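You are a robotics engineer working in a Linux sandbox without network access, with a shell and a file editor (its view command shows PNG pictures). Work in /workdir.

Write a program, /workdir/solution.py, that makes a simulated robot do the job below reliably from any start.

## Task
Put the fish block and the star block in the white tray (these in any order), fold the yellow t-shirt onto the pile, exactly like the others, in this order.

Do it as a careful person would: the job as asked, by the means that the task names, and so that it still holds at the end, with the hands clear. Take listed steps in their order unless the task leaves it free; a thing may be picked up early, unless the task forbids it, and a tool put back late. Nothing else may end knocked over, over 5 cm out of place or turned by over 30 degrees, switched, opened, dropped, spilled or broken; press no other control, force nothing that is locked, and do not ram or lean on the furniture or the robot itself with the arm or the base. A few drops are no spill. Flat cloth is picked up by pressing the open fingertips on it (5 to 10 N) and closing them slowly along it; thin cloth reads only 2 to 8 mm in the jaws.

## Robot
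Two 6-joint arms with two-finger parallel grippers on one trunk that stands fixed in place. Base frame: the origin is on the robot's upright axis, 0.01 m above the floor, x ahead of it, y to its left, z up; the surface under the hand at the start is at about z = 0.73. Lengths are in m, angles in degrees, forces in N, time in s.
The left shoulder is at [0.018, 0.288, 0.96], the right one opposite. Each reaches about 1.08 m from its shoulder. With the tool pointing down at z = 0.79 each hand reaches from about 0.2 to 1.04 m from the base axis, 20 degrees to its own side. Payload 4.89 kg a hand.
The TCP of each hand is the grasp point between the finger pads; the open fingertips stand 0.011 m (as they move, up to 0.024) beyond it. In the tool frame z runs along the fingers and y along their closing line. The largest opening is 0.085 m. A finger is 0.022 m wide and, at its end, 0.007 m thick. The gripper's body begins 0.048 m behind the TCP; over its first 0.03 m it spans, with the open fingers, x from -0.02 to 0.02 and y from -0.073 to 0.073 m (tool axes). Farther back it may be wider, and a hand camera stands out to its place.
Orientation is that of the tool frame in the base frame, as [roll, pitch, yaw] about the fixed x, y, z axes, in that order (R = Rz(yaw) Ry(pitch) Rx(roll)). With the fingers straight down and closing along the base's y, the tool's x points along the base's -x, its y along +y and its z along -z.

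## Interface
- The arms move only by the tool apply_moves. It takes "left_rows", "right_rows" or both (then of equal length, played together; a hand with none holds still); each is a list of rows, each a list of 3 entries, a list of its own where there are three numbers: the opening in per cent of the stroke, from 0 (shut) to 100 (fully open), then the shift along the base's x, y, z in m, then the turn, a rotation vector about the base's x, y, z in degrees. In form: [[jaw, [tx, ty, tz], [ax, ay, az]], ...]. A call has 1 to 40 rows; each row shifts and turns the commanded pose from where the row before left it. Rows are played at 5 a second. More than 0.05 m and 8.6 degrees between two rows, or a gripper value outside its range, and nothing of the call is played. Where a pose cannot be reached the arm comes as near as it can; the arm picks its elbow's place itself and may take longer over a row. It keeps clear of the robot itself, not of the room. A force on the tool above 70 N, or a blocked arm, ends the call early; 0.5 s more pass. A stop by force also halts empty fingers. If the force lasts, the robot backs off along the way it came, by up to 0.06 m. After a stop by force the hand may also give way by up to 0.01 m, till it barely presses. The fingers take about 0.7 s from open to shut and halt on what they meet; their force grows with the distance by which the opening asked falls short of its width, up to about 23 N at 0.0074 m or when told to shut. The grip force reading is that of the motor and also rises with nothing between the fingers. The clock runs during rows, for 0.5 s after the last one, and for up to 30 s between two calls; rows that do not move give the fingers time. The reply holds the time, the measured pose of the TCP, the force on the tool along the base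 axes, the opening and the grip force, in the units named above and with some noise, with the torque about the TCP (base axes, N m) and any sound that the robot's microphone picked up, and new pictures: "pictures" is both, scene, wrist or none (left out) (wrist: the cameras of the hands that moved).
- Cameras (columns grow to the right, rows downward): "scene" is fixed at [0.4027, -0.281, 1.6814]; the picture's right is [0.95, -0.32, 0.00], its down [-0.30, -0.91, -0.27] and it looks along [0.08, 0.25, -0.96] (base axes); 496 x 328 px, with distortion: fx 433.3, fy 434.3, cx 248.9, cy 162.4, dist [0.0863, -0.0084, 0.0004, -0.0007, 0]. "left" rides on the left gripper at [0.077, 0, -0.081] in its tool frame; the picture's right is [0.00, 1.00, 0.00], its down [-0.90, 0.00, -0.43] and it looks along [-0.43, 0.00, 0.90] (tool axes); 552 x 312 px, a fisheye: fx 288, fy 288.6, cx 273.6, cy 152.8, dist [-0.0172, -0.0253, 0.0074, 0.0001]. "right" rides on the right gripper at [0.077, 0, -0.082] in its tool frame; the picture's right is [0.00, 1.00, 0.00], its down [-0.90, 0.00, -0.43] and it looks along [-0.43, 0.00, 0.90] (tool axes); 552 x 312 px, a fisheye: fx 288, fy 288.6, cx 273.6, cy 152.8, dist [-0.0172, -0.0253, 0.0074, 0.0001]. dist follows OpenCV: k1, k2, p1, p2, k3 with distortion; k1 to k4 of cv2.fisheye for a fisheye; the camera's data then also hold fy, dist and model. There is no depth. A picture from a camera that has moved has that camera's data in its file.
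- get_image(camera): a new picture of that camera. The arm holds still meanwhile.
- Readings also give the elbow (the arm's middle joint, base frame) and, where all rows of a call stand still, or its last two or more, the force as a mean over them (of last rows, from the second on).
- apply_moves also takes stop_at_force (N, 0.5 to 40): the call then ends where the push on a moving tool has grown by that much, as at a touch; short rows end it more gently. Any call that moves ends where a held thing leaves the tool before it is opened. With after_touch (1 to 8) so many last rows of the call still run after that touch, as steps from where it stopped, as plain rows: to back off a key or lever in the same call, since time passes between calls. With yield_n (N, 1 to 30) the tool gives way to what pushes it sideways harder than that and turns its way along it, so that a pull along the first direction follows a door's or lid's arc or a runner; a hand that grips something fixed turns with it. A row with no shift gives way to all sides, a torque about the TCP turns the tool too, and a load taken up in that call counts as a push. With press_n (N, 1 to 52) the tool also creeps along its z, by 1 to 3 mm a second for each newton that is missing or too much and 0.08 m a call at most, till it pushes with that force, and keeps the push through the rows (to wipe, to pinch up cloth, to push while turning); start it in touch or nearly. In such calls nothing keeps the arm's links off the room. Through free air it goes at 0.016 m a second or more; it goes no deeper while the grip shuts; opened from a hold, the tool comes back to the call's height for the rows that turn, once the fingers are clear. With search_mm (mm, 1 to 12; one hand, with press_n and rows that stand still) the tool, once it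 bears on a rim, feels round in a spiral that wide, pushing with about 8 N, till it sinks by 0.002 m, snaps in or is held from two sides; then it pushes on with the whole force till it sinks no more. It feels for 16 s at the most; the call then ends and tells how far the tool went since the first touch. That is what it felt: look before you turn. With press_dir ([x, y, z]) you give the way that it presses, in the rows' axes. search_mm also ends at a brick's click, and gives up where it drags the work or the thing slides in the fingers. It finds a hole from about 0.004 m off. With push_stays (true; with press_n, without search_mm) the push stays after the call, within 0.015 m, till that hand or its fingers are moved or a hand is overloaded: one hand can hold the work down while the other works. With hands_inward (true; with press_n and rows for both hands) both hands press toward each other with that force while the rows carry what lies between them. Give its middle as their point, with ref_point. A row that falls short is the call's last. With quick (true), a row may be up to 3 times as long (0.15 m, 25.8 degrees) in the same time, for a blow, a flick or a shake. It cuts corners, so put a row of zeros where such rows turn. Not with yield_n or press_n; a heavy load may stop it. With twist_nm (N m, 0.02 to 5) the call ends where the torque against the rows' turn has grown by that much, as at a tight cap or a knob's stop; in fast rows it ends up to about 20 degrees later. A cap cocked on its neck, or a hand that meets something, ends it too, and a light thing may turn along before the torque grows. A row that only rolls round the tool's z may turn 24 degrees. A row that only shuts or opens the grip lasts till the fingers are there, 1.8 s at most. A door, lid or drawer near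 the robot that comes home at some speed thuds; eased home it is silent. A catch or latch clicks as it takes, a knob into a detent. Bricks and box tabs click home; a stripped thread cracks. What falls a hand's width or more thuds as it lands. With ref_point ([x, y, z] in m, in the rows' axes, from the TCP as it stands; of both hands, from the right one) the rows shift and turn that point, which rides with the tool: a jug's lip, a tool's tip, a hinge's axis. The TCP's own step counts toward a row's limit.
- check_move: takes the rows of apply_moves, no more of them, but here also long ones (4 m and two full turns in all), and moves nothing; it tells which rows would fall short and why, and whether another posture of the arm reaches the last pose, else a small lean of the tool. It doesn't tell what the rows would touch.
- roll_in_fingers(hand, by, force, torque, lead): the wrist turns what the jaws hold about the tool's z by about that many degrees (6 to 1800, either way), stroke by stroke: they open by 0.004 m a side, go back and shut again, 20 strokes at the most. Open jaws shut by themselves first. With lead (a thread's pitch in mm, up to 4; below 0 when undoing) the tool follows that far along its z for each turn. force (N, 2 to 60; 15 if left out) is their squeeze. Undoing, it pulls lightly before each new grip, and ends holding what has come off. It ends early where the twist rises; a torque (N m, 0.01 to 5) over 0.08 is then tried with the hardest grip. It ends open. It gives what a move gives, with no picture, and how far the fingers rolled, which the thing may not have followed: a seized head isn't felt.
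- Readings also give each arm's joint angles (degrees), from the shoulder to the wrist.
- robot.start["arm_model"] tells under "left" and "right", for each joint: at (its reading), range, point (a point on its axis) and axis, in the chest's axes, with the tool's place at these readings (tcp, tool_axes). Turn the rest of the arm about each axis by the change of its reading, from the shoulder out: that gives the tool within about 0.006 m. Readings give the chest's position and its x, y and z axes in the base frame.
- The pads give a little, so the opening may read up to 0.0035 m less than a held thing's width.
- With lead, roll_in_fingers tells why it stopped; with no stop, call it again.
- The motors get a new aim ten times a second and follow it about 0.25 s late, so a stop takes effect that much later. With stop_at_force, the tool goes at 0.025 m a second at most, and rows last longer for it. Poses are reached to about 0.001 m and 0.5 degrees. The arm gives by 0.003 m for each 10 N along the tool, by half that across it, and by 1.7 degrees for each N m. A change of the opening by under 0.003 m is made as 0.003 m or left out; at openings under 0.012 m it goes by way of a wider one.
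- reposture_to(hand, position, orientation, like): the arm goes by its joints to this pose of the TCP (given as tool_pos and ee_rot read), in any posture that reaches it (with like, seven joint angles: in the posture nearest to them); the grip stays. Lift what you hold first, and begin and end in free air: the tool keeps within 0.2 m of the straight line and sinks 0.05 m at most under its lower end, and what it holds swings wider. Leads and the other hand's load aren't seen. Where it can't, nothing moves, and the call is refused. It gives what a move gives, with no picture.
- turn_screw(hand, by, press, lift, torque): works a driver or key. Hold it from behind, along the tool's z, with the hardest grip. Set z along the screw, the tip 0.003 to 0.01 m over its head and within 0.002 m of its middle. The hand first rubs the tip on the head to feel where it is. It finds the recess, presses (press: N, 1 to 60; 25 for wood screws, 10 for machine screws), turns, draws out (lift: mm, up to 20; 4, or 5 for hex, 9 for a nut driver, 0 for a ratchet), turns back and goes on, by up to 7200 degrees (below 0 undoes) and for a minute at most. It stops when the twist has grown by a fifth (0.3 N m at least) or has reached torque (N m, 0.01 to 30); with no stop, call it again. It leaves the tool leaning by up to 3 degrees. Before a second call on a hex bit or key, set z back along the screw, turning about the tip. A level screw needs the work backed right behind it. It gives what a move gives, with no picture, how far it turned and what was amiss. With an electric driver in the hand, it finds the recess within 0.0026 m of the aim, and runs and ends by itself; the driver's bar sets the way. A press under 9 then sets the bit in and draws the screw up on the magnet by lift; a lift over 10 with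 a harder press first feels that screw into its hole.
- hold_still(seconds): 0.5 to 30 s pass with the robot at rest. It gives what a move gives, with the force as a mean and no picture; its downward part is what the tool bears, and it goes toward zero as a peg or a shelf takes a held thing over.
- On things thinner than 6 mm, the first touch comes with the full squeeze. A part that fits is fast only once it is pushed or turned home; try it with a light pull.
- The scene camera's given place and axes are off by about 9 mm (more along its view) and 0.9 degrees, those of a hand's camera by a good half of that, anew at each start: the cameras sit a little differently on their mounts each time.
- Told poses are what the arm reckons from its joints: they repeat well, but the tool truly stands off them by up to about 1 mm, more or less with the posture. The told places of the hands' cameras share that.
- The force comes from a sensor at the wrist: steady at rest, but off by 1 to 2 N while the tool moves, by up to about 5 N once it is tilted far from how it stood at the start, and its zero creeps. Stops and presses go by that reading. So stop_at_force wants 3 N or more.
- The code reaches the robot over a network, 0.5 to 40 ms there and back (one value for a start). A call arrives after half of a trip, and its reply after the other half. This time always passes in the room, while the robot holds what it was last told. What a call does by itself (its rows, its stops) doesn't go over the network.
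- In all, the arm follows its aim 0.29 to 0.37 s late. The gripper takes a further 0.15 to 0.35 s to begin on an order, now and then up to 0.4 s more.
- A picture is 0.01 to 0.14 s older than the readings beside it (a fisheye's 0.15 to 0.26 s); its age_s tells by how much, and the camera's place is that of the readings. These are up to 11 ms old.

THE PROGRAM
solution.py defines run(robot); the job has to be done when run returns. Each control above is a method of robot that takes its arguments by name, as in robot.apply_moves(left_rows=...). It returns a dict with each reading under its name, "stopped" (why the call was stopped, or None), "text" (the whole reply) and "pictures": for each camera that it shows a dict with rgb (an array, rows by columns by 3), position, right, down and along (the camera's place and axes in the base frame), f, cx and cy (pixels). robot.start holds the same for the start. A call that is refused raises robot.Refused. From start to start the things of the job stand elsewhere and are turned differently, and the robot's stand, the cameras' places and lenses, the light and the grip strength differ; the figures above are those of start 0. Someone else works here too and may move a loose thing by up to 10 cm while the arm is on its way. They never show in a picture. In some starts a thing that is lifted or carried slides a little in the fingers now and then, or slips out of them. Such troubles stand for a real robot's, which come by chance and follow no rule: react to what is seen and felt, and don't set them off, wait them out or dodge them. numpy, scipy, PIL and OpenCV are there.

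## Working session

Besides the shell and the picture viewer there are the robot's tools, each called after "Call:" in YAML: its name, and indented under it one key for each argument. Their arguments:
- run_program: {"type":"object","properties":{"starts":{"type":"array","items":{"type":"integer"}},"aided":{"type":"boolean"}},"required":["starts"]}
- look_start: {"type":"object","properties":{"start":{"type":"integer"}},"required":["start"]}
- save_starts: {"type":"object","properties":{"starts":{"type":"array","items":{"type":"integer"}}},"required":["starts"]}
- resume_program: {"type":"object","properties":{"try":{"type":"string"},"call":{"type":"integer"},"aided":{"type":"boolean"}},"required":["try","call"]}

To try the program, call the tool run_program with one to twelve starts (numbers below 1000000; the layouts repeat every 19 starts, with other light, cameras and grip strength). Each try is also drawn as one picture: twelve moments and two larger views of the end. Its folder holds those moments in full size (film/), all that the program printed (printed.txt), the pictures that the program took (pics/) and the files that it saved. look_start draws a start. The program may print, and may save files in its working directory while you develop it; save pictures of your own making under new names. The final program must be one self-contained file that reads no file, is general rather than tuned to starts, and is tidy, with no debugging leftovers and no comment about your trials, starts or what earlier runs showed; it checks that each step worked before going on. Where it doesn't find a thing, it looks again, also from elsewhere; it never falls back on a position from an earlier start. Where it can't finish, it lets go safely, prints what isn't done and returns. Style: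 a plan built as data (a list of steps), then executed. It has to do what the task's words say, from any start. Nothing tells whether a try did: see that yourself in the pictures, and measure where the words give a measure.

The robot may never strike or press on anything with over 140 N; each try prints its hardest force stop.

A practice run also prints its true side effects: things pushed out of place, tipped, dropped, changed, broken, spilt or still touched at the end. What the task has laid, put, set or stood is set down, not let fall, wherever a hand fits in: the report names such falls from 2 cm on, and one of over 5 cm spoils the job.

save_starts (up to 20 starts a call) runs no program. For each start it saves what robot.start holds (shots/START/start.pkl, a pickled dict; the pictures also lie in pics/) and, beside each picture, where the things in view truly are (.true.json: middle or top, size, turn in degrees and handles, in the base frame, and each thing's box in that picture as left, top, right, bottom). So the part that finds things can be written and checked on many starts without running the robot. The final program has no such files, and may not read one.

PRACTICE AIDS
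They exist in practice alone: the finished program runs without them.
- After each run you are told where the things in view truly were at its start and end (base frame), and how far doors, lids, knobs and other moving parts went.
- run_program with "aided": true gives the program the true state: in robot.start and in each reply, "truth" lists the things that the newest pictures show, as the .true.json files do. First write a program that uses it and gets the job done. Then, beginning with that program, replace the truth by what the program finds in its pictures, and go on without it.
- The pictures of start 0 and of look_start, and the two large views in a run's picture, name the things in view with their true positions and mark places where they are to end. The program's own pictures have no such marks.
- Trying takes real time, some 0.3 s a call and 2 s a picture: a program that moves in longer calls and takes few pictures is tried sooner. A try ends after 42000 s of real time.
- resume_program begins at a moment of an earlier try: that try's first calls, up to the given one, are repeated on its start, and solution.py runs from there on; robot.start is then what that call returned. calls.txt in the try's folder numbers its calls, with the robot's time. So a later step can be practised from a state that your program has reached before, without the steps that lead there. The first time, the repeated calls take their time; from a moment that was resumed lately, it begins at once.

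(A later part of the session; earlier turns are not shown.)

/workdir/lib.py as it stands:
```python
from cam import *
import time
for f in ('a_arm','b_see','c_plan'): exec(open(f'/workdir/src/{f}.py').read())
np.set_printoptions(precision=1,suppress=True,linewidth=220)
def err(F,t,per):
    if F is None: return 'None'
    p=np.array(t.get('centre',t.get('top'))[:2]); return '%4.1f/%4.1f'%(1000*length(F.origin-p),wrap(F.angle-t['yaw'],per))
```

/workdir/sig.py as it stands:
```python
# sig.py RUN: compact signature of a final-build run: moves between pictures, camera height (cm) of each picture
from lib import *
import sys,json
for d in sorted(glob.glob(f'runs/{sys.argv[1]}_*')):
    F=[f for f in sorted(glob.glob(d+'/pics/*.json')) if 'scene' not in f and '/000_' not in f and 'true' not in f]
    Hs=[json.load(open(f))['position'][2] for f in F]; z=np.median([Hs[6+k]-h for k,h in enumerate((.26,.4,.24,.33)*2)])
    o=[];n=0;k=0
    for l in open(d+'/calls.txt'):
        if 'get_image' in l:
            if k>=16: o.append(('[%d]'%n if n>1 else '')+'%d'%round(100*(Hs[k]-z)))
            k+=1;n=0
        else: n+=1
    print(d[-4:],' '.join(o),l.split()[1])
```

```bash
cd /workdir; export OMP_NUM_THREADS=1; python sig.py 047; python t25.py 047 2>/dev/null; python chk.py 047
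```

```text
1072 36 30 24 [7]30 30 24 [7]30 42 30 [6]30 42 [5]46 46 [5]46 46 [5]46 46 [5]46 46 [5]38 36 36 [6]36 36 36 36 [5]40 40 36 36 [6]36 36 30 [6]30 30 292.4
1073 36 30 24 [5]30 24 [7]30 30 24 [7]30 42 30 [6]30 42 [5]46 46 [5]46 46 [5]46 46 [5]46 46 [5]38 36 36 [6]36 36 36 36 [5]40 40 36 36 [6]36 36 30 [6]30 30 304.5
1074 36 30 24 [7]30 30 24 [7]30 42 30 82.5
1075 36 30 24 [7]30 30 24 [7]30 42 30 [6]30 42 [5]46 46 [5]46 46 [5]46 46 [5]46 46 [5]38 36 36 [6]36 36 36 36 [5]40 40 36 36 [6]36 36 30 [6]30 30 296.0
1076 36 30 24 [7]30 30 24 [7]30 42 30 [6]30 42 [5]46 46 [5]46 46 [5]46 46 [5]46 46 [5]38 36 36 [6]36 36 36 36 [5]40 40 36 36 [6]36 36 30 [6]30 30 306.1
1077 36 30 24 [7]30 30 24 [7]30 42 30 [6]30 42 [5]46 46 [5]46 46 [5]46 46 [5]46 46 [5]38 36 36 [6]36 36 36 36 [5]40 40 36 36 [6]36 36 30 [6]30 30 295.3
1078 36 30 24 [7]30 30 24 [7]30 42 30 [6]30 42 [5]46 46 [5]46 46 [5]46 46 [5]46 46 [5]38 36 36 [6]36 36 36 36 [5]40 40 36 36 [6]36 36 30 [6]30 30 284.8
1079 30 24 [7]30 30 24 [7]30 42 30 [6]30 42 [5]46 46 [5]46 46 [5]46 46 [5]46 46 [5]38 36 36 [6]36 36 36 36 [5]40 40 36 36 [6]36 36 30 [6]30 30 291.9
1080 36 30 24 [7]30 30 24 [7]30 42 30 [6]30 42 [5]46 46 [5]46 46 [5]46 46 [5]46 46 [5]38 36 36 [6]36 36 36 36 [5]40 40 36 36 [6]36 36 30 [6]30 30 297.6
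1081 36 30 24 [7]30 30 24 [7]30 42 30 [6]30 42 [5]46 46 [5]46 46 [5]46 46 [5]46 46 [5]38 36 36 [6]36 36 36 36 [5]40 40 36 36 [6]36 36 30 [6]30 30 298.0
1082 36 30 24 [7]30 30 24 [7]30 42 30 [6]30 42 [5]46 46 [5]46 46 [5]46 46 [5]46 46 [5]38 36 36 [6]36 36 36 36 [5]40 40 36 36 [6]36 36 30 [6]30 30 293.9
1083 36 30 24 [7]30 30 24 [7]30 42 30 [6]30 42 [5]46 46 [5]46 46 [5]46 46 [5]46 46 [5]38 36 36 [6]36 36 36 36 [5]40 40 36 36 [6]36 36 30 [6]30 30 288.7
first flat strip gap1 gap2 pkstar star slope collar | boxangle out(front rear l r)
047_1072    -1    7    2   77   82   -2   -3    2   -1    2   10    2    3    2
047_1073    -1    6    3   74   81    2    3    4    9    2   10    2    4    1
047_1075    -1    6    2   78   81   -3   -6    3   -1    0    8    1    7    5
047_1076    -1    1    5   76   88    9    3    5   12   -2    8    1    6    5
047_1077    -1    1    8   71   88    6   11    7   22    3    9    2    5    3
047_1078    -1   -5   -1   82   80    1    0    6    9   -2    7    2    3    4
047_1079    -1   -3    4   79   88    6    7    4   13    1    8    1    5    4
047_1080    -1    5   -3   84   77   -1   -2    6    7   -2    7    1    6    1
047_1081    -1    9    3   77   85   -4   -3    6    6    4    7    3    3    1
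047_1082    -1   10   -5   85   76  -10  -13    9    1   -2    9    4    1    1
047_1083    -1    5   -5   87   75  -10   -9    3   -4    0   10    1    2    1
mean      -1.0  3.9  1.2 79.1 81.8 -0.6 -1.1  5.0  6.7  0.4  8.4  1.6  4.1  2.7
sd         0.0  4.7  4.2  4.8  4.6  5.9  6.5  1.9  7.2  2.1  1.0  1.2  1.7  1.7
1072 rear,side,front,side [-2. -6.  6.  1.] size [203. 175.] | at home [-2. -6.  8.  2.]
1073 rear,side,front,side [-1. -7.  3.  3.] size [201. 176.] | at home [-1. -6.  2.  3.]
1074 no stack
1075 rear,side,front,side [-6.  5.  0.  2.] size [194. 187.] | at home [-3.  4.  0.  3.]
1076 rear,side,front,side [-4.  3.  6. -1.] size [201. 182.] | at home [-4.  1.  6.  4.]
1077 rear,side,front,side [-4. -1.  5.  9.] size [200. 188.] | at home [-5. -0.  7. 10.]
1078 rear,side,front,side [-5.  6.  5. -4.] size [199. 182.] | at home [-2.  6.  4. -4.]
1079 rear,side,front,side [-7.  3.  4.  7.] size [196. 191.] | at home [-7.  2.  3. 10.]
1080 rear,side,front,side [-1.  3.  3. -3.] size [201. 180.] | at home [-1.  3.  5. -3.]
1081 rear,side,front,side [-1.  0.  3.  6.] size [201. 186.] | at home [-2. -2.  6. 12.]
1082 rear,side,front,side [-2.  3.  2. -5.] size [199. 178.] | at home [-3.  3.  4. -4.]
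1083 rear,side,front,side [-3.  2.  2.  3.] size [198. 185.] | at home [-0.  1. -0.  8.]
```

View /workdir/view/z.png

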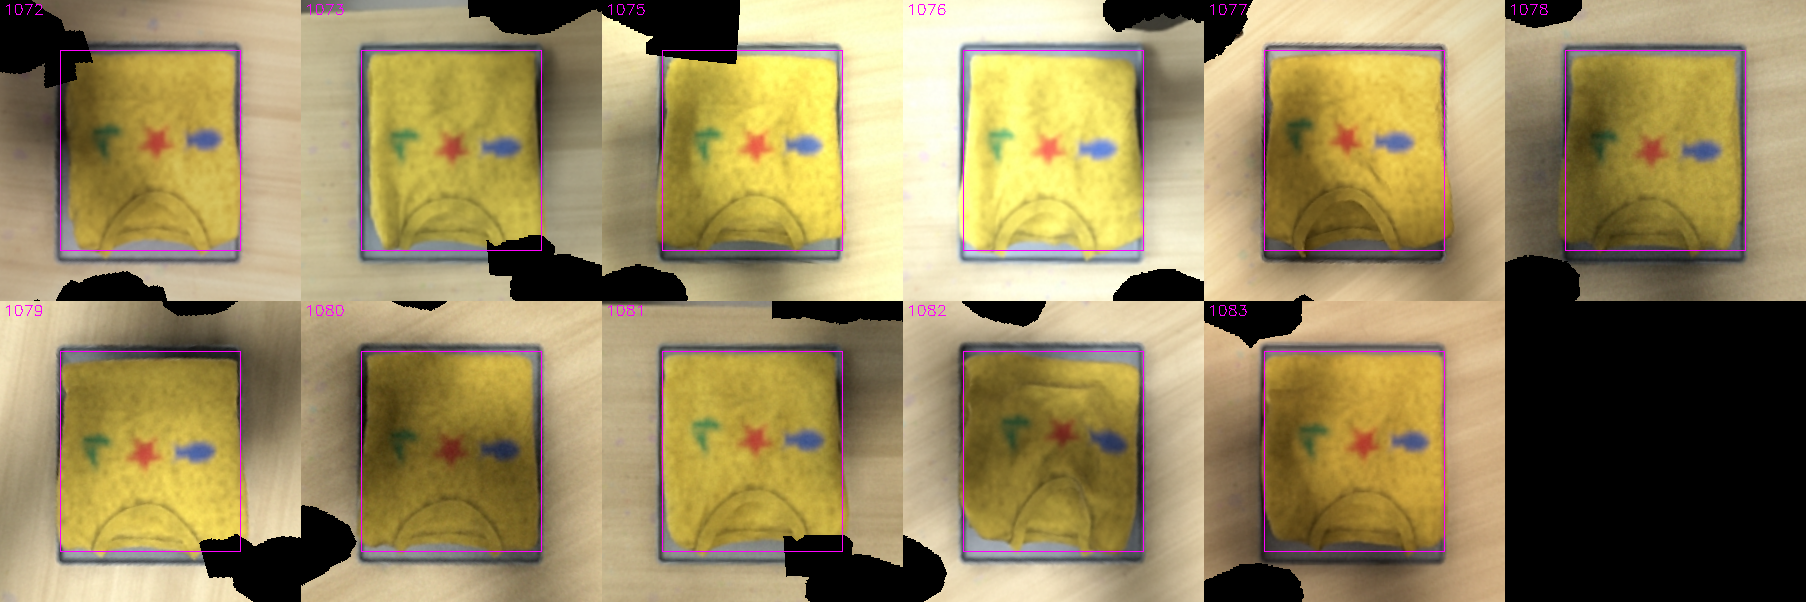

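View /workdir/runs/047_start1074/film.png

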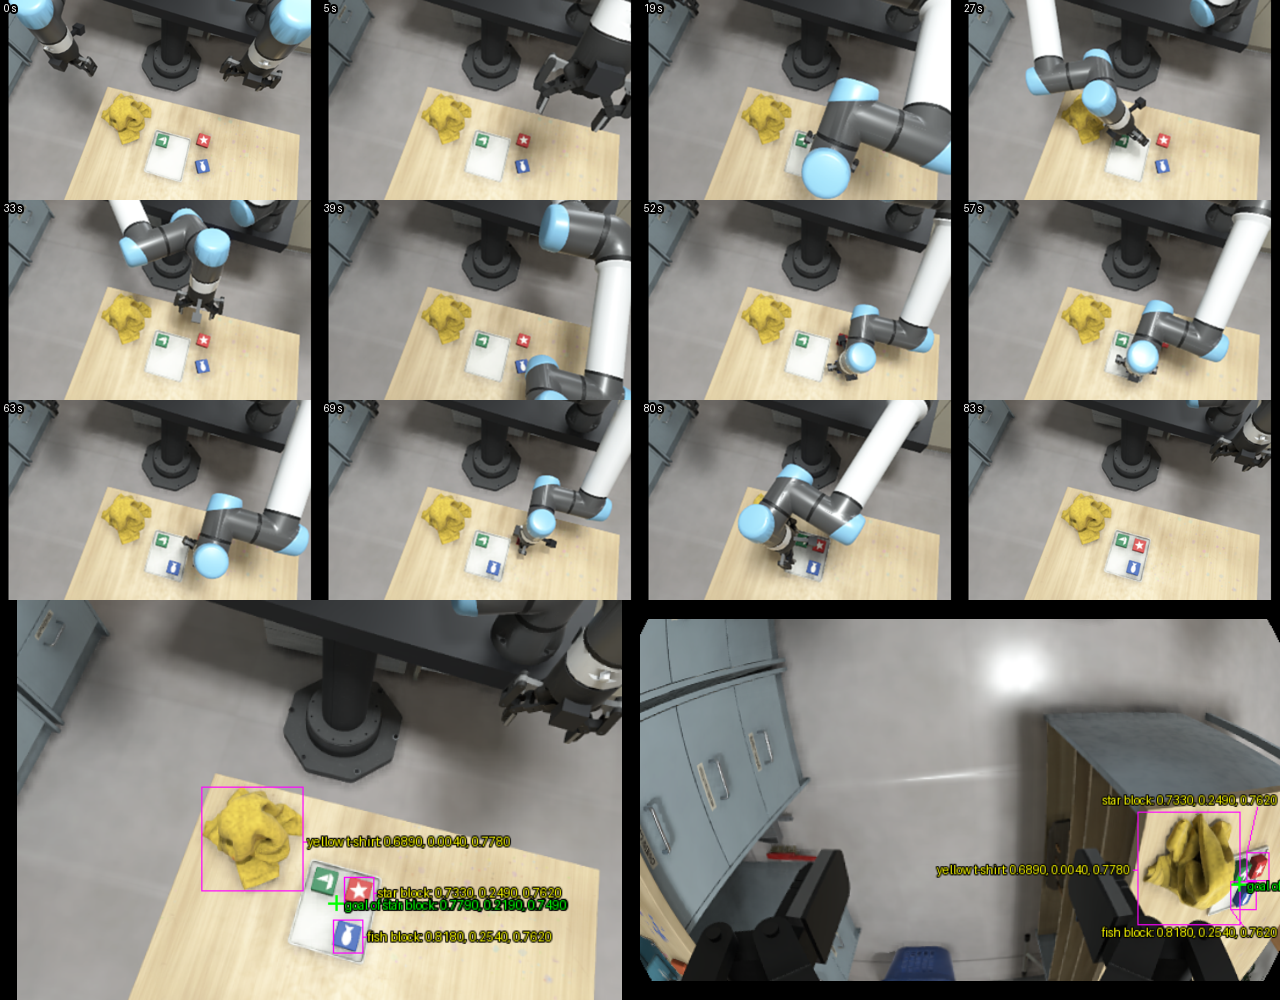

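```bash
cd /workdir; export OMP_NUM_THREADS=1; cat stg.py; python stg.py 046 1063 1066; cp view/z.png view/s1.png; python stg.py 047 1082 1077 1080; cp view/z.png view/s2.png; python -c "
import cv2,numpy as np
a,b=cv2.imread('view/s1.png'),cv2.imread('view/s2.png'); print(a.shape,b.shape); cv2.imwrite('view/z.png',np.vstack([a,b]))"
```

```text
# stg.py RUN starts: top views of each folding stage of a final-build run
from chk import *
def stages(d):
    s=state(d); z=s['z']; m=s['mounts']; c=s['casts']
    P=[(f[:-4].split('_')[-1],loadpic(f)) for f in sorted(glob.glob(d+'/pics/*.png')) if 'scene' not in f and '/000_' not in f]
    V=lambda k:View(P[k][1],m[P[k][0]],c[P[k][0]]); H=np.array([p['position'][2]-z for _,p in P])
    ks=[k for k in range(20,len(P)) if abs(H[k]-.46)<.006]; flat=[[V(a),V(b)] for a,b in zip(ks[::2],ks[1::2])]
    pk=[V(k) for k in range(ks[-1],len(P)) if abs(H[k]-.38)<.006][:1]
    return s,flat,pk
def top2(views,F,z,half,step=.0012):
    p=Patch(F,half,step); im=np.dstack([p.seen(views,lambda v:v.picture['rgb'][...,c].astype('f4'),z) for c in range(3)]); return np.ascontiguousarray(np.nan_to_num(im).astype('u1'))
def row(d):
    s,flat,pk=stages(d); z=s['z']; g=aim(flat[-1][0],z); st=find_cloth(flat[-1],g,z+.006); P=find_cloth(pk,aim(pk[0],z),z+.012)
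    C=Cloth(st,bearing(P.mean(0)-st.mean(0))); F=Frame(C.frame.at([.185,0]),C.frame.angle)
    ims=[top2(v,F,z+.005,.22) for v in flat[-3:]]+[top2(pk,F,z+.012,.22),top2(s['after'][:1],Frame(s['pile'].at([-.09,0]),s['pile'].angle),z+.054,.22)]
    cv2.putText(ims[0],d[-4:],(3,14),0,.5,(255,0,255),1); return ims
if __name__=='__main__':
    show(sum(Pool(2).map(row,[f'runs/{sys.argv[1]}_start{s}' for s in sys.argv[2:]],1),[]),5)
(734, 1835, 3) (1101, 1835, 3)
```

```bash
cd /workdir; cat src/c_plan.py
```

```text
# ---------------------------------------------------------------- strokes

FOLDED_WIDTH = 0.165
SLOTS = rectangle([0.086, 0.066])


def side_by_side(frame, z, across, path):
    """Parallel tracks at these distances across the frame, through (distance along it, height)."""
    return [[pose(frame.at([along, each]), z + up) for along, up in path] for each in across]


def arch(start, end, z, rise, landing, rolls=(0.0, 0.0)):
    """A track that turns cloth over; rolls: by how many degrees the fingers point at the crease, first and last."""
    return [pose(start + (end - start) * (1 - np.cos(np.pi * share)) / 2,
                 z + landing * share + rise * length(end - start) / 2 * np.sin(np.pi * share),
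                 unit(end - start) * (rolls[0] - share * sum(rolls)))
            for share in np.linspace(0.0, 1.0, 7)]


def drawing_out(cuff, place, z):
    """Draw one cuff of the crumpled shirt to another place."""
    return Stroke([arch(cuff, place, z, 0.5, 0.008)], [bearing(place - cuff) + np.array([45, 90, 135])])


def spreading(cuffs, work, z):
    """Lift the shirt by its cuffs, draw them apart and drape it face down."""
    start = Frame(cuffs.mean(0), bearing(cuffs[0] - cuffs[1]) - 90)
    turn, shift = wrap(work.angle - start.angle), work.at([0.32, 0.0]) - start.origin
    draping = side_by_side(work, z, (0.2125, -0.2125), [(0.32, 0.36), (0.32, 0.29), (0.18, 0.11), (0.04, 0.01)])
    tracks = []
    for side, cuff, drape in zip((1, -1), cuffs, np.array(draping)):
        inward = unit(start.origin - cuff)
        lean = inward * np.interp(arm_distances(cuff).min(), (0.24, 0.3, 0.42), (-20.0, -5.0, 15.0))
        drape[:, YAW] = turn
        swing = [pose(Frame(start.origin + share * shift, start.angle + share * turn).at([0.0, side * half]),
                      z + 0.38, yaw=share * turn) for share, half in ((0.15, 0.16), (0.45, 0.18), (0.75, 0.19))]
        tracks.append([pose(cuff, z, lean), pose(cuff - 0.025 * inward, z + 0.25, lean), *swing, *drape])
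    tracks = np.array(tracks)
    tracks[:, 1:5, 0] += np.maximum(0.0, 0.31 - tracks[:, 1:5, 0].min(0))
    return Stroke(tracks, start.angle + np.array([[45, 60, 75, 90], [135, 150, 165, 180]]), speed=0.22)


def shaking_out(corners, work, z):
    """Hang the shirt from the corners of its hem and drape it again, collar first."""
    path = [(0.15, 0.2), (-0.02, 0.39), (0.01, 0.33), (0.17, 0.12), (0.34, 0.012)]
    tracks = [[pose(corner, z)] + drape for corner, drape in zip(corners, side_by_side(work, z, (0.13, -0.13), path))]
    return Stroke(tracks, [work.angle + 90] * 2, speed=0.2)


def side_fold(cloth, side, creases, z, jaw=36.0):
    """Turn one side in, the sleeve a little deeper; creases: how far from the frame's middle, at sleeve and hem.

    The pinch slides the shirt outward by half the opening, which the crease has to follow.
    """
    tracks = []
    for along, crease in zip((SLEEVE, cloth.far_corner(side)[0] - 0.017), creases - np.array([0.005, 0.0])):
        across = cloth.edge(min(along, cloth.length - 0.03), side) - side * 0.004
        end = 2 * side * (crease + 0.00036 * jaw) - across
        tracks.append(arch(*cloth.frame.at([[along, across], [along, end]]), z + 0.002, 0.9, 0.007, (0.0, 32.0)))
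    return Stroke(tracks, [cloth.frame.angle + 90] * 2, jaw=jaw)


def cross_fold(cloth, z, inset=0.027):
    """Bring the shoulders over onto the hem."""
    tracks = []
    for side in (1, -1):
        ends = [[inset, cloth.edge(0.05, side) - side * 0.02],
                [cloth.length - inset, side * (cloth.width(0.05) / 2 - 0.017)]]
        tracks.append(arch(*cloth.frame.at(ends), z + 0.004, 0.75, 0.012, (25.0, 25.0)))
    return Stroke(tracks, [cloth.frame.angle + 90] * 2, speed=0.2)


def carrying(cloth, pile, z):
    """Lift the folded shirt by its crease, trail its collar onto the pile and lay the rest down behind it."""
    path = [(0.15, 0.03), (0.125, 0.1), (0.07, 0.15), (0.015, 0.13), (-0.04, 0.075), (-0.072, 0.016)]
    half = cloth.width(0.03) / 2 - 0.022
    tracks = np.array(side_by_side(pile, z + PILE_HEIGHT, (half, -half), path))
    tracks[..., TILT] = 15 * pile.axes[0]
    across = [cloth.edge(0.03, side) - side * 0.022 for side in (1, -1)]
    holds = [pose(cloth.frame.at([cloth.end(each, -1) + 0.012, each]), z + 0.004) for each in across]
    return Stroke([[hold, *track] for hold, track in zip(holds, tracks)], [cloth.frame.angle] * 2, speed=0.1, jaw=55.0)


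def stowing(block, tray, others, z):
    """The hand's poses that take a block low over the rim to a free corner of the tray."""
    def room(points):
        return min(other.outside(BLOCK_SIDE, points).min() for other in others)

    def want(clearance, enough):
        return max(0.0, enough - clearance) + (clearance < 0.002)

    options = []
    for slot, closing, quarter in itertools.product(tray.at(SLOTS), (block.angle, block.angle + 90), (0, 90, -90)):
        turn = wrap(tray.angle - closing, 90.0) + quarter
        taking = Frame(block.origin, closing).at(rectangle([0.082, 0.024], 3))
        leaving = Frame(slot, closing + turn).at(rectangle([0.072, 0.024], 3))
        on_table = tray.outside(WHITE_TRAY, taking).min() > 0.004
        cost = (2000 * want(room(slot + rectangle([0.046, 0.046], 3) @ tray.axes), 0.012)
                + 500 * (want(room(taking), 0.02) + want(room(leaving), 0.015))
                + 300 * max(0.0, 0.035 - room(np.linspace(block.origin, slot, 9)))
                + 20 * length(slot - block.origin) + abs(turn) / 50 + 4 * (not on_table))
        low = z + (0.006 if on_table else 0.014)
        floor = 0.0 if tray.outside(WHITE_TRAY, block.origin) < -0.02 else 0.004
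        track = [pose(block.origin, low), pose(block.origin, low + 0.035), pose(slot, low + 0.035, yaw=turn),
                 pose(slot, low + floor, yaw=turn)]
        options += [(cost + effort, poses) for effort, poses in rigid_holds(altered(track, jaw=40.0), closing, z)]
    cost, poses = min(options, key=lambda option: option[0])
    if cost >= IMPOSSIBLE:
        raise Trouble("no hand can take the block to a free place in the tray")
    return poses


def rigid_holds(track, closing, z):
    """For each hand, the cost and the poses of moving a rigid thing, the fingers' slant to it kept."""
    for hand in HANDS:
        tilts = within_reach(hand, track, stretch=0.811)[:, TILT]
        worst = length(tilts).argmax()
        slanted = track.copy()
        slanted[:, TILT] = length(tilts[worst]) * heading(bearing(tilts[worst]) + track[:, YAW] - track[worst, YAW])
        cost, poses = Stroke([slanted], [closing]).assigned(z, [hand])
        yield cost + length(tilts[worst]) ** 2 / 40, poses


# ---------------------------------------------------------------- room on the table

CREASE, DOCK_BEHIND_CREASE, FARTHEST_GRIP = 0.18, 0.15, 1.075
SHIRT_ROOM = np.array([(-0.02, 0.08), (0.04, 0.2), (0.14, 0.2), (0.26, 0.17), (0.39, 0.17), (0.39, 0.05)])
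WORK_OUTLINE = np.r_[SHIRT_ROOM, SHIRT_ROOM * [1, -1], rectangle(STOCK_TRAY, 3) + [CREASE - DOCK_BEHIND_CREASE, 0]]
WORK_HOLDS = [((-0.04, 0.07), (-0.04, -0.07)), ((0.35, 0.07), (0.35, -0.07)),
              ((0.1, 0.18), (0.35, 0.14)), ((0.1, -0.18), (0.35, -0.14))]
STOCK_GRIPS = [(end * 0.123, across, 0.0) for end in (1, -1) for across in (-0.078, 0.0, 0.078)]


@dataclass
class Tray:
    """A tray: where it belongs, where it is, and the places (x, y, closing) where its rim can be gripped."""
    size: np.ndarray
    home: Frame
    frame: Frame
    grips: list

    def outline(self):
        return self.frame.at(rectangle(self.size, 6))


def free_grips(tray, blocks):
    """The places on the white tray's rim that have no block behind them."""
    (long, short), fractions = WHITE_TRAY / 2 - 0.002, (-0.6, -0.3, 0.0, 0.3, 0.6)
    grips = [grip for side in (1, -1) for each in fractions
             for grip in ((side * long, each * short, 0.0), (each * long, side * short, 90.0))]
    fingers = [Frame(tray.at(grip[:2]), tray.angle + grip[2]).at(rectangle([0.036, 0.022], 3)) for grip in grips]
    return [grip for grip, points in zip(grips, fingers)
            if all(block.outside(BLOCK_SIDE, points).min() > 0.006 for block in blocks)]


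def arm_distances(points):
    return np.stack([length(points - ARM_AXIS[hand][XY]) for hand in HANDS], -1)


def tray_ways(table, tray, goal, obstacles):
    """Free ways for a tray to the goal, each as (cost, four rows of x, y, angle), the best first."""
    chance, count = np.random.default_rng(0), 1500
    start = np.r_[tray.frame.origin, tray.frame.angle]
    change = np.tile(np.r_[goal.origin - start[XY], wrap(goal.angle - start[2])], (count, 1, 1))
    if abs(change[0, 0, 2]) > 130:
        change[1::2, 0, 2] -= 360 * np.sign(change[0, 0, 2])
    shares = np.tile(np.linspace(0.0, 1.0, 4)[:, None], (count, 1, 3))
    shares[2:, 1:3, 2] = np.sort(np.clip(chance.uniform(-1, 2, (count - 2, 2)), 0, 1))
    ways = start + shares * change
    ways[2:, 1:3, XY] += chance.normal(size=(count - 2, 2, 2)) * chance.uniform(0, 0.2, (count - 2, 1, 1))
    legs = np.diff(ways, axis=1)
    steps = ways[:, :-1, None] + np.linspace(0.0, 1.0, 8)[:, None] * legs[:, :, None]
    frames = Frame(steps[..., XY], steps[..., 2])
    room = np.minimum(frames.outside(tray.size, obstacles).min(-1),
                      table.margin(frames.at(rectangle(tray.size))).min(-1) + 0.01)
    grips = frames.at(np.array(tray.grips)[:, XY])
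    reach = (arm_distances(grips) + (grips[..., :1] < 0.3)).max(2).min((-1, -2))
    travel, turn = length(legs[..., XY]), abs(legs[..., 2])
    costs = (travel + (travel + turn / 400) * 150 * np.maximum(0.04 - room, 0).mean(-1)
             + np.maximum(reach - 0.9, 0) * (turn / 10 + 3 * travel)).sum(-1)
    tightest = min(0.012, room[0, 0, 0] - 0.002, room[0, -1, -1] - 0.002)
    free = np.flatnonzero((room.min((1, 2)) > tightest) & (reach.max(-1) < FARTHEST_GRIP))
    return [(costs[k], ways[k]) for k in free[costs[free].argsort()[:6]]]


def along_way(way):
    """Frames at short steps along a way."""
    steps = np.concatenate([way[:1]] + [np.linspace(a, b, 7)[1:] for a, b in zip(way, way[1:])])
    return Frame(steps[:, XY], steps[:, 2])


def dragging(table, tray, goal, obstacles, missed=()):
    """The hand's poses that slide a tray as far toward the goal as one grip on its rim allows.

    missed: places where a grip has failed.
    """
    for _, way in tray_ways(table, tray, goal, obstacles):
        for count in (4, 3, 2):
            frames, options = along_way(way[:count]), []
            for *place, closing in tray.grips:
                track = np.array([pose(point, table.z + 0.0055, yaw=angle - way[0, 2])
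                                  for point, angle in zip(frames.at([place])[:, 0], frames.angle)])
                doubt = 10 * sum(length(track[0, XY] - each) < 0.03 for each in missed)
                options += [(cost + doubt, poses) for cost, poses in rigid_holds(track, way[0, 2] + closing, table.z)]
            cost, poses = min(options, key=lambda option: option[0])
            far_out = arm_distances(frames.at(np.array(tray.grips)[:, XY])).min((1, 2)).max() > 0.92
            if cost < (IMPOSSIBLE if count == 2 or far_out and np.ptp(frames.angle) < 12 else 12):
                return poses
    raise Trouble("a tray is out of reach, or its way is not free")


def dock_of(work):
    """Where the pile will stand when a shirt that was spread in this frame is laid on it."""
    return Frame(work.at([CREASE - DOCK_BEHIND_CREASE, 0.0]), work.angle)


def near_side(work):
    """The side of the shirt, 1 for left or -1 for right, that lies nearer to the robot."""
    return 1 if work.local([0.0, 0.0])[1] > 0 else -1


def planned_shape(work, first, last, width):
    return work.at(rectangle([last - first, width], 40) + [(first + last) / 2, 0.0])


def effort(work, cuffs, z):
    """How awkward all the strokes are for a shirt that is spread in this frame and lies just as planned."""
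    body, sleeves, strip, packet = [planned_shape(work, *each) for each in (
        (0.0, 0.37, 0.29), (0.05, 0.14, 0.35), (0.0, 0.37, 0.17), (CREASE, 0.37, 0.17))]
    flat, strip, packet = [Cloth(points, work.angle) for points in (np.r_[body, sleeves], strip, packet)]
    total = 0.0
    for stroke in (cross_fold(strip, z), carrying(packet, dock_of(work), z),
                   side_fold(flat, 1, FOLDED_WIDTH / 2, z), side_fold(flat, -1, FOLDED_WIDTH / 2, z),
                   shaking_out(work.at([[0.3, 0.13], [0.3, -0.13]]), work, z), spreading(cuffs, work, z)):
        if total < IMPOSSIBLE:
            total += stroke.assigned(z)[0]
    return total


def likely_workplaces(table, stock):
    """Frames to spread the shirt in: on the table, off the pile, and in easy reach of both hands."""
    places = np.stack(np.meshgrid(np.arange(0.3, 1.0, 0.02), np.arange(-0.7, 0.7, 0.02)), -1).reshape(-1, 2)
    found = []
    for angle in np.arange(-180.0, 180.0, 7.5):
        works = Frame(places, np.full(len(places), angle))
        outline = works.at(WORK_OUTLINE)
        room = np.minimum(table.margin(outline), stock.frame.outside(stock.size, outline) - 0.02).min(-1)
        cost = 0.5 * np.maximum(0.045 - room, 0) + IMPOSSIBLE * (room < 0.015)
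        for pair in map(works.at, WORK_HOLDS):
            strain = np.maximum(abs(arm_distances(pair) - 0.6) - 0.18, 0) ** 2
            cost += np.minimum(strain[:, 0, 0] + strain[:, 1, 1], strain[:, 0, 1] + strain[:, 1, 0])
            cost += IMPOSSIBLE * (pair[..., 0].min(-1) < 0.33)
        found.append((cost.min(), Frame(places[cost.argmin()], angle)))
    return [work for cost, work in sorted(found, key=lambda each: each[0])[:40] if cost < IMPOSSIBLE]


def parking(table, white, busy, obstacles):
    """The cost and the frame of the nearest place that keeps the white tray off the busy points."""
    if white.frame.outside(white.size, busy).min() > 0.045:
        return 0.0, white.frame
    places = table.patch.points[::6, ::6].reshape(-1, 2)
    places = places[(table.margin(places) > 0.09) & (places[:, 0] > 0.3)]
    frames = Frame(places, np.full(len(places), white.frame.angle))
    room = np.minimum(frames.outside(white.size, np.r_[busy, obstacles]).min(-1),
                      table.margin(frames.at(rectangle(white.size))).min(-1) + 0.02)
    reach = arm_distances(frames.at(np.array(white.grips)[:, XY])).min((1, 2))
    costs = (length(places - white.frame.origin) + 15 * np.maximum(0.07 - room, 0) + 10 * np.maximum(reach - 0.85, 0)
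             + 10 * (reach > 0.99) + IMPOSSIBLE * ((room < 0.03) | (reach > 1.03)))
    for k in costs.argsort()[:4]:
        place = Frame(places[k], white.frame.angle)
        for cost, _ in tray_ways(table, white, place, obstacles):
            return 0.3 + costs[k] + cost, place
    return IMPOSSIBLE, None


def arrangement(table, white, stock, heap, cuffs):
    """The frame to spread the shirt in, and the place for the white tray meanwhile."""
    if arm_distances(stock.frame.at(np.array(stock.grips)[:, XY])).min() > FARTHEST_GRIP:
        raise Trouble("the pile is beyond the reach of both hands")
    efforts = [(effort(work, cuffs, table.z), work) for work in likely_workplaces(table, stock)]
    best = (IMPOSSIBLE, None, None)
    for strain, work in sorted(efforts, key=lambda each: each[0])[:14]:
        if strain + 8 >= best[0]:
            break
        ways = tray_ways(table, stock, dock_of(work), planned_shape(work, CREASE, 0.37, 0.2)[::7])
        outline = work.at(WORK_OUTLINE)
        busy = [outline, (outline + outline.mean(0)) / 2]
        busy += [along_way(way).at(rectangle(stock.size, 3)).reshape(-1, 2) for _, way in ways[:1]]
        busy += [cuffs + 0.03 * unit(cuffs - cuffs[::-1])]
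        cost, place = parking(table, white, np.concatenate(busy), np.r_[heap, stock.outline()])
        total = strain + 10 * (cost + (ways[0][0] if ways else 40.0))
        if total < best[0]:
            best = (total, work, place)
    if best[1] is None:
        raise Trouble("there is no room on the table where both hands can fold")
    return best[1:]


def reachable_cuffs(cuffs):
    """The cuffs' places; one that its hand cannot get at is drawn out toward that hand.

    The pull is short or long, since a middling one draws the other cuff under the heap.
    """
    distances = arm_distances(cuffs)
    hands = HANDS if distances.diagonal().max() < distances[::-1].diagonal().max() + 0.03 else HANDS[::-1]
    inward = [ARM_AXIS[hand][XY] for hand in hands] - cuffs
    sleeves = bearing(cuffs - cuffs[::-1])
    ways = heading(sleeves + np.clip(wrap(bearing(inward) - sleeves), -45, 45))
    gains = np.maximum((ways * unit(inward)).sum(-1), 0.5)
    pulls = np.where(length(inward) > 1.035, (length(inward) - 1.02) / gains, 0.0)
    return cuffs + ways * np.where(pulls > 0.08, np.maximum(pulls, 0.18), pulls)[:, None]
```

View /workdir/view/z.png

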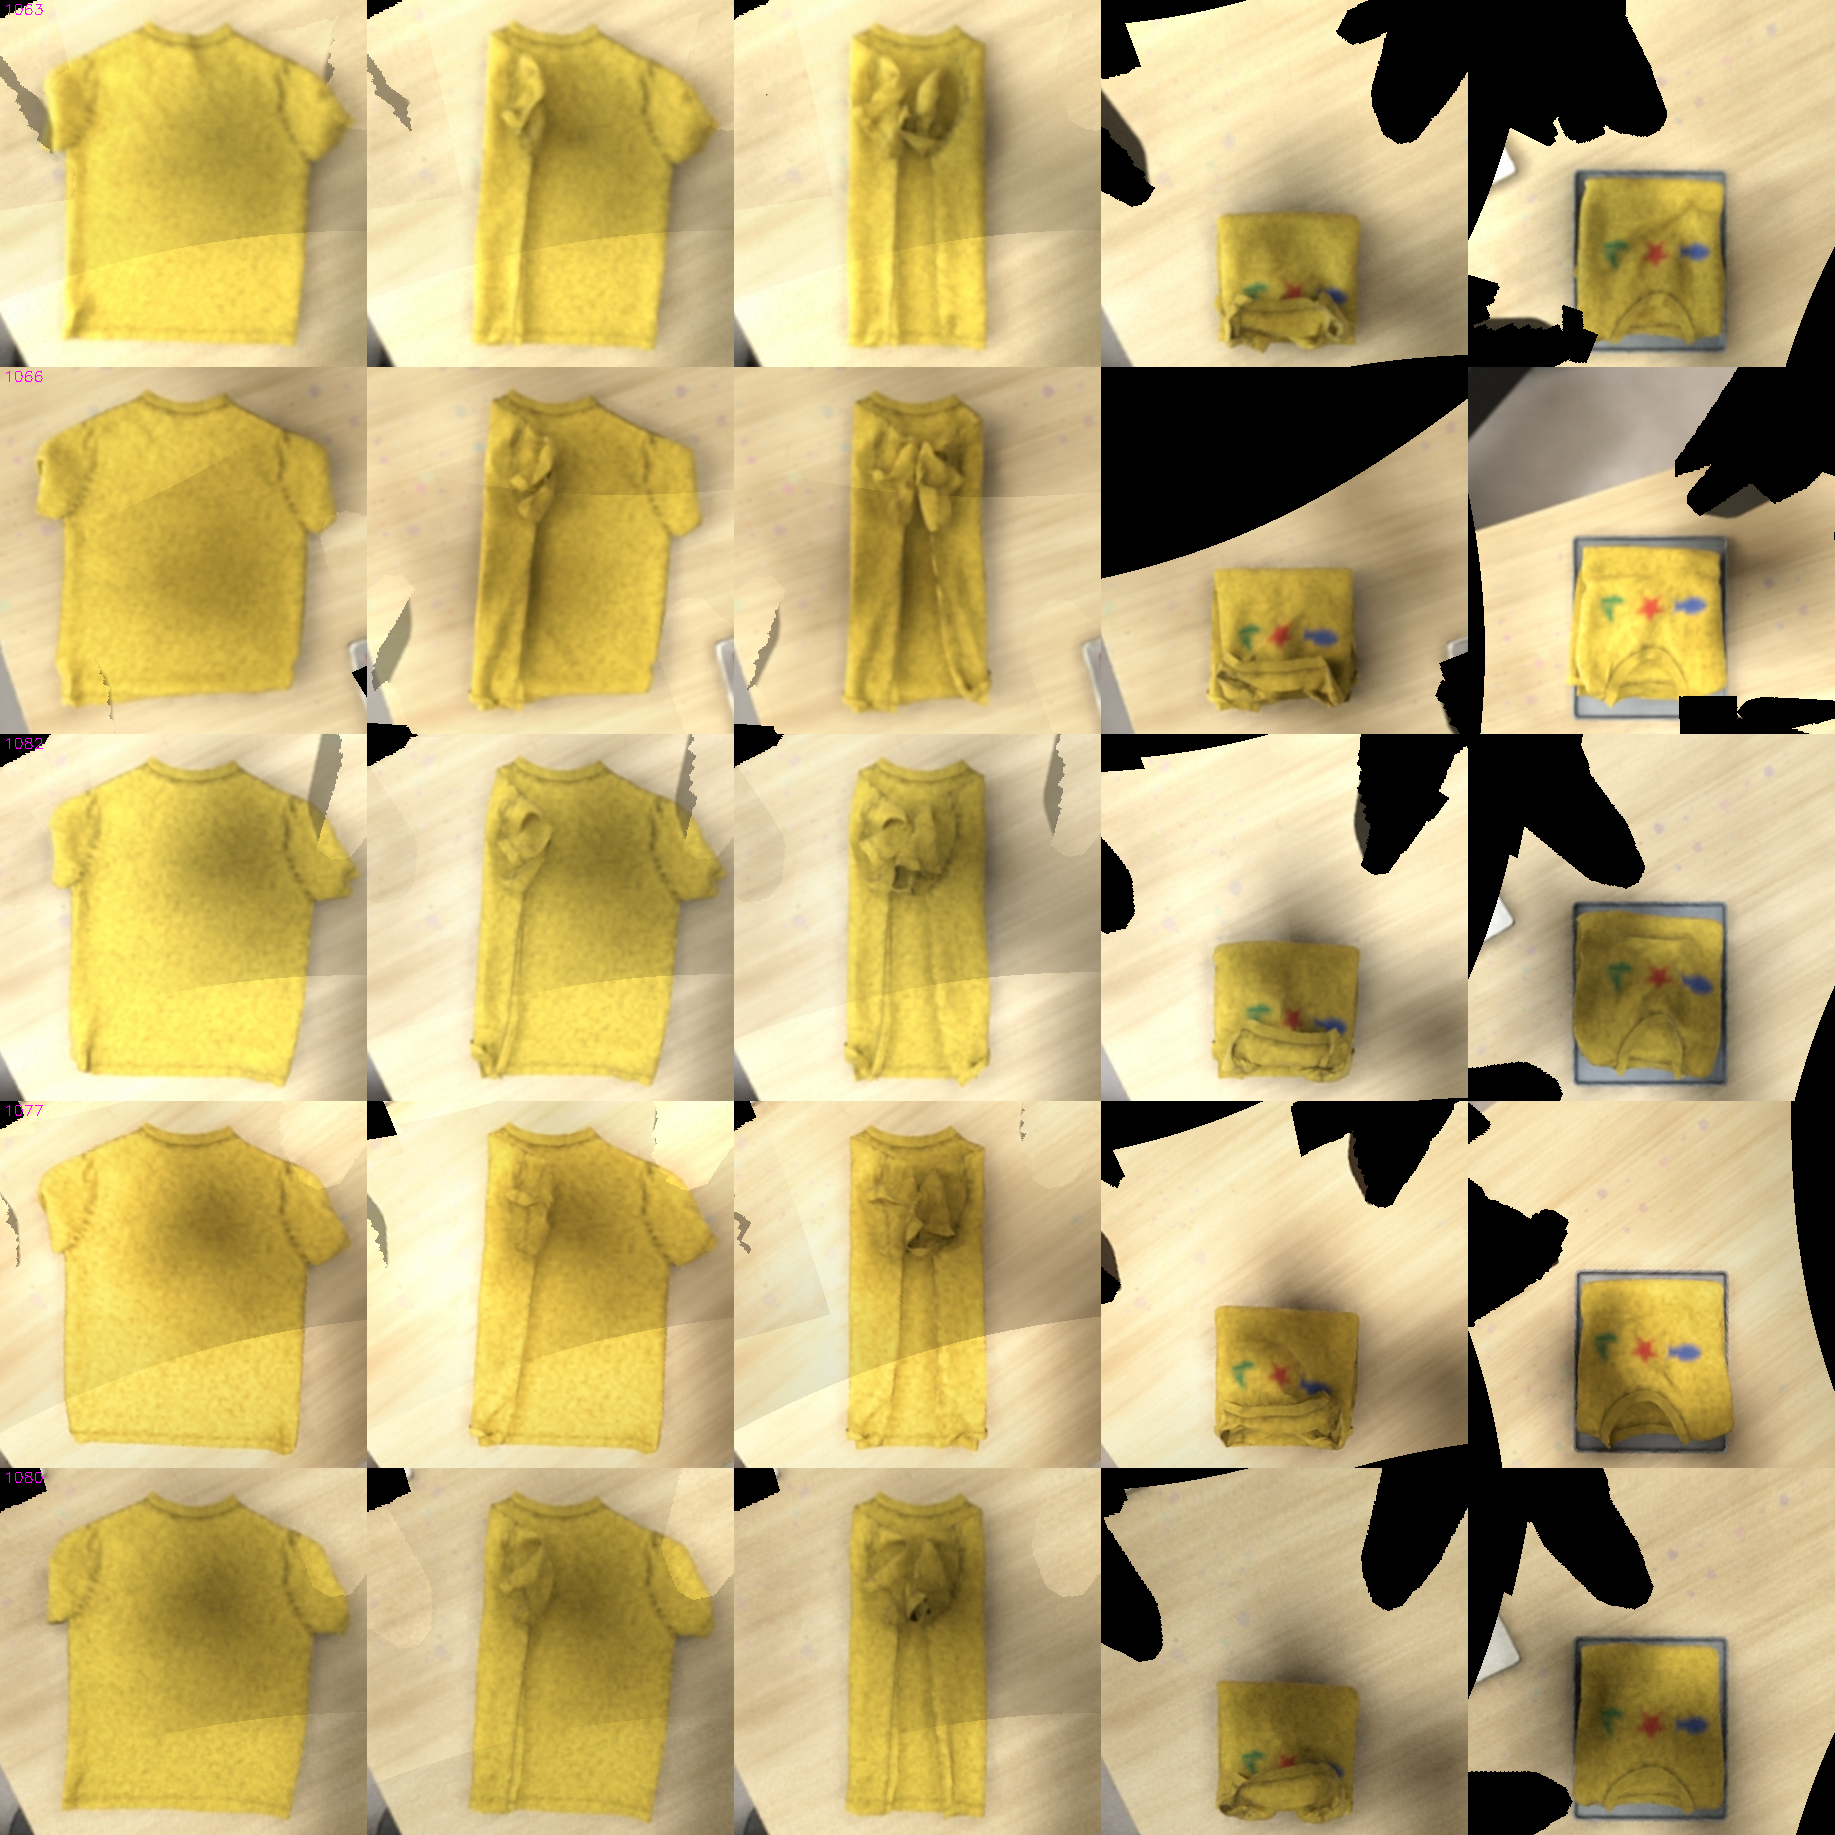

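```bash
cd /workdir; ls runs/033_* -d | head -3; ls $(ls -d runs/033_* | head -1); cat src/x_dev.py | head -70; grep -h -i "size" runs/033_*/log.txt | tail -30 | cut -c1-220
```

```text
runs/033_start0
runs/033_start1
runs/033_start13
c01.pkl
c02.pkl
c03.pkl
c04.pkl
c05.pkl
c06.pkl
c07.pkl
c08.pkl
calls.txt
film
film.png
log.txt
pics
printed.txt
solution.py

# ---- development only
import time, os, pickle
np.set_printoptions(precision=3,suppress=True,linewidth=200)
START=int(os.getcwd().split('start')[-1].split('_')[0]) if 'start' in os.getcwd() else 0
def log(*a):
    with open('log.txt','a') as f: print(*a,file=f)
class Spy:
    def __init__(s,r):
        s.r=r; s.start=r.start; s.Refused=r.Refused; s.T={}; s.n=0; s.note(r.start)
    def note(s,r):
        for t in sorted(r.get('truth',[]) or [],key=lambda t:t.get('centre',[0,0,0])[2]): s.T[t['name']]=t
    def __getattr__(s,name):
        def call(**k):
            t0=time.time(); r=getattr(s.r,name)(**k); s.n+=1; s.note(r)
            if name=='apply_moves':
                hs=[h for h in HANDS if h+'_rows' in k]
                log(f"#{s.n} t={r['t']:.1f} real {time.time()-t0:.0f}",*[x for x in k if 'rows' not in x],*[f"{h[0]} {np.array(r[h+'_tool_pos'])} F {r[h+'_contact_force']} w {r[h+'_width']}" for h in hs])
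                odd=[l[:200] for l in r['text'].split('\n') if not l.startswith(('t:','left_','right_','chest','left joints','right joints','pictures','stops so far'))]
                if odd: log('ODD',odd)
            if name=='get_image': log(f'#{s.n} picture',k['camera'])
            return r
        return call
STEP=['']
def _wrap(cls,name,after):
    f=getattr(cls,name)
    def g(s,*a,**k):
        r=f(s,*a,**k); after(s,r,*a); return r
    setattr(cls,name,g)
def _look(s,r,*a): s.last=r
def _shirt(s,r,*a):
    s.k=getattr(s,'k',0)+1
    pickle.dump(dict(step=STEP[0],views=[(v.picture,v.place,v.axes) for v in s.last],points=r.astype('f4'),z=s.z,up=a[1],T=dict(s.robot.T),n=s.robot.n,mounts=s.mounts,
        work=s.work and (s.work.origin,s.work.angle,0),table=(s.table.normals,s.table.offsets),blocks={n:(b.origin,b.angle) for n,b in s.blocks.items()},
        trays=[(t.home.origin,t.home.angle,t.frame.origin,t.frame.angle) for t in (s.white,s.stock)]),open('c%02d.pkl'%s.k,'wb'))
_wrap(Job,'look',_look); _wrap(Job,'see_shirt',_shirt)
_wrap(Job,'seek',lambda s,r,w,*a:w.startswith('the front') and (_shirt(s,s.pile.at(r[0]),0,.054),log('INFO edges',(1000*(np.r_[-r[0].min(0),r[0].max(0)]-np.r_[PILE,PILE]/2)).round(),'print %.0f'%wrap(r[1]-s.pile.angle))))
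_wrap(Job,'feel_table',lambda s,r:log('INFO z',round(s.z,4),s.robot.T.get('fish block',{}).get('foot_top_z')))
_wrap(Job,'make_room',lambda s,r:log('INFO work',s.work))
_wrap(Job,'see_flat',lambda s,r,*a:log('INFO flat L %.3f A %.3f'%(r.length,r.area),np.array([r.width(a) for a in (.015,.05,.1,.2,.3,.35)]),'ang %.1f'%wrap(r.frame.angle-s.work.angle)))
_wrap(Arms,'pinch',lambda s,r,h,*a:log('INFO pinch',*[f'{k[0]} w {s.width(k)} tilt {length(s.now[k][TILT]):.0f}' for k in h]))
def _step(st):
    f=getattr(Job,st.skill.__name__)
    def g(job,*a):
        STEP[0]=st.what; log('STEP',st.what,'cpu %.0f'%time.process_time()); f(job,*a)
    st.skill=g
for st in PLAN: _step(st)
_run=run
def run(robot): _run(Spy(robot))
```

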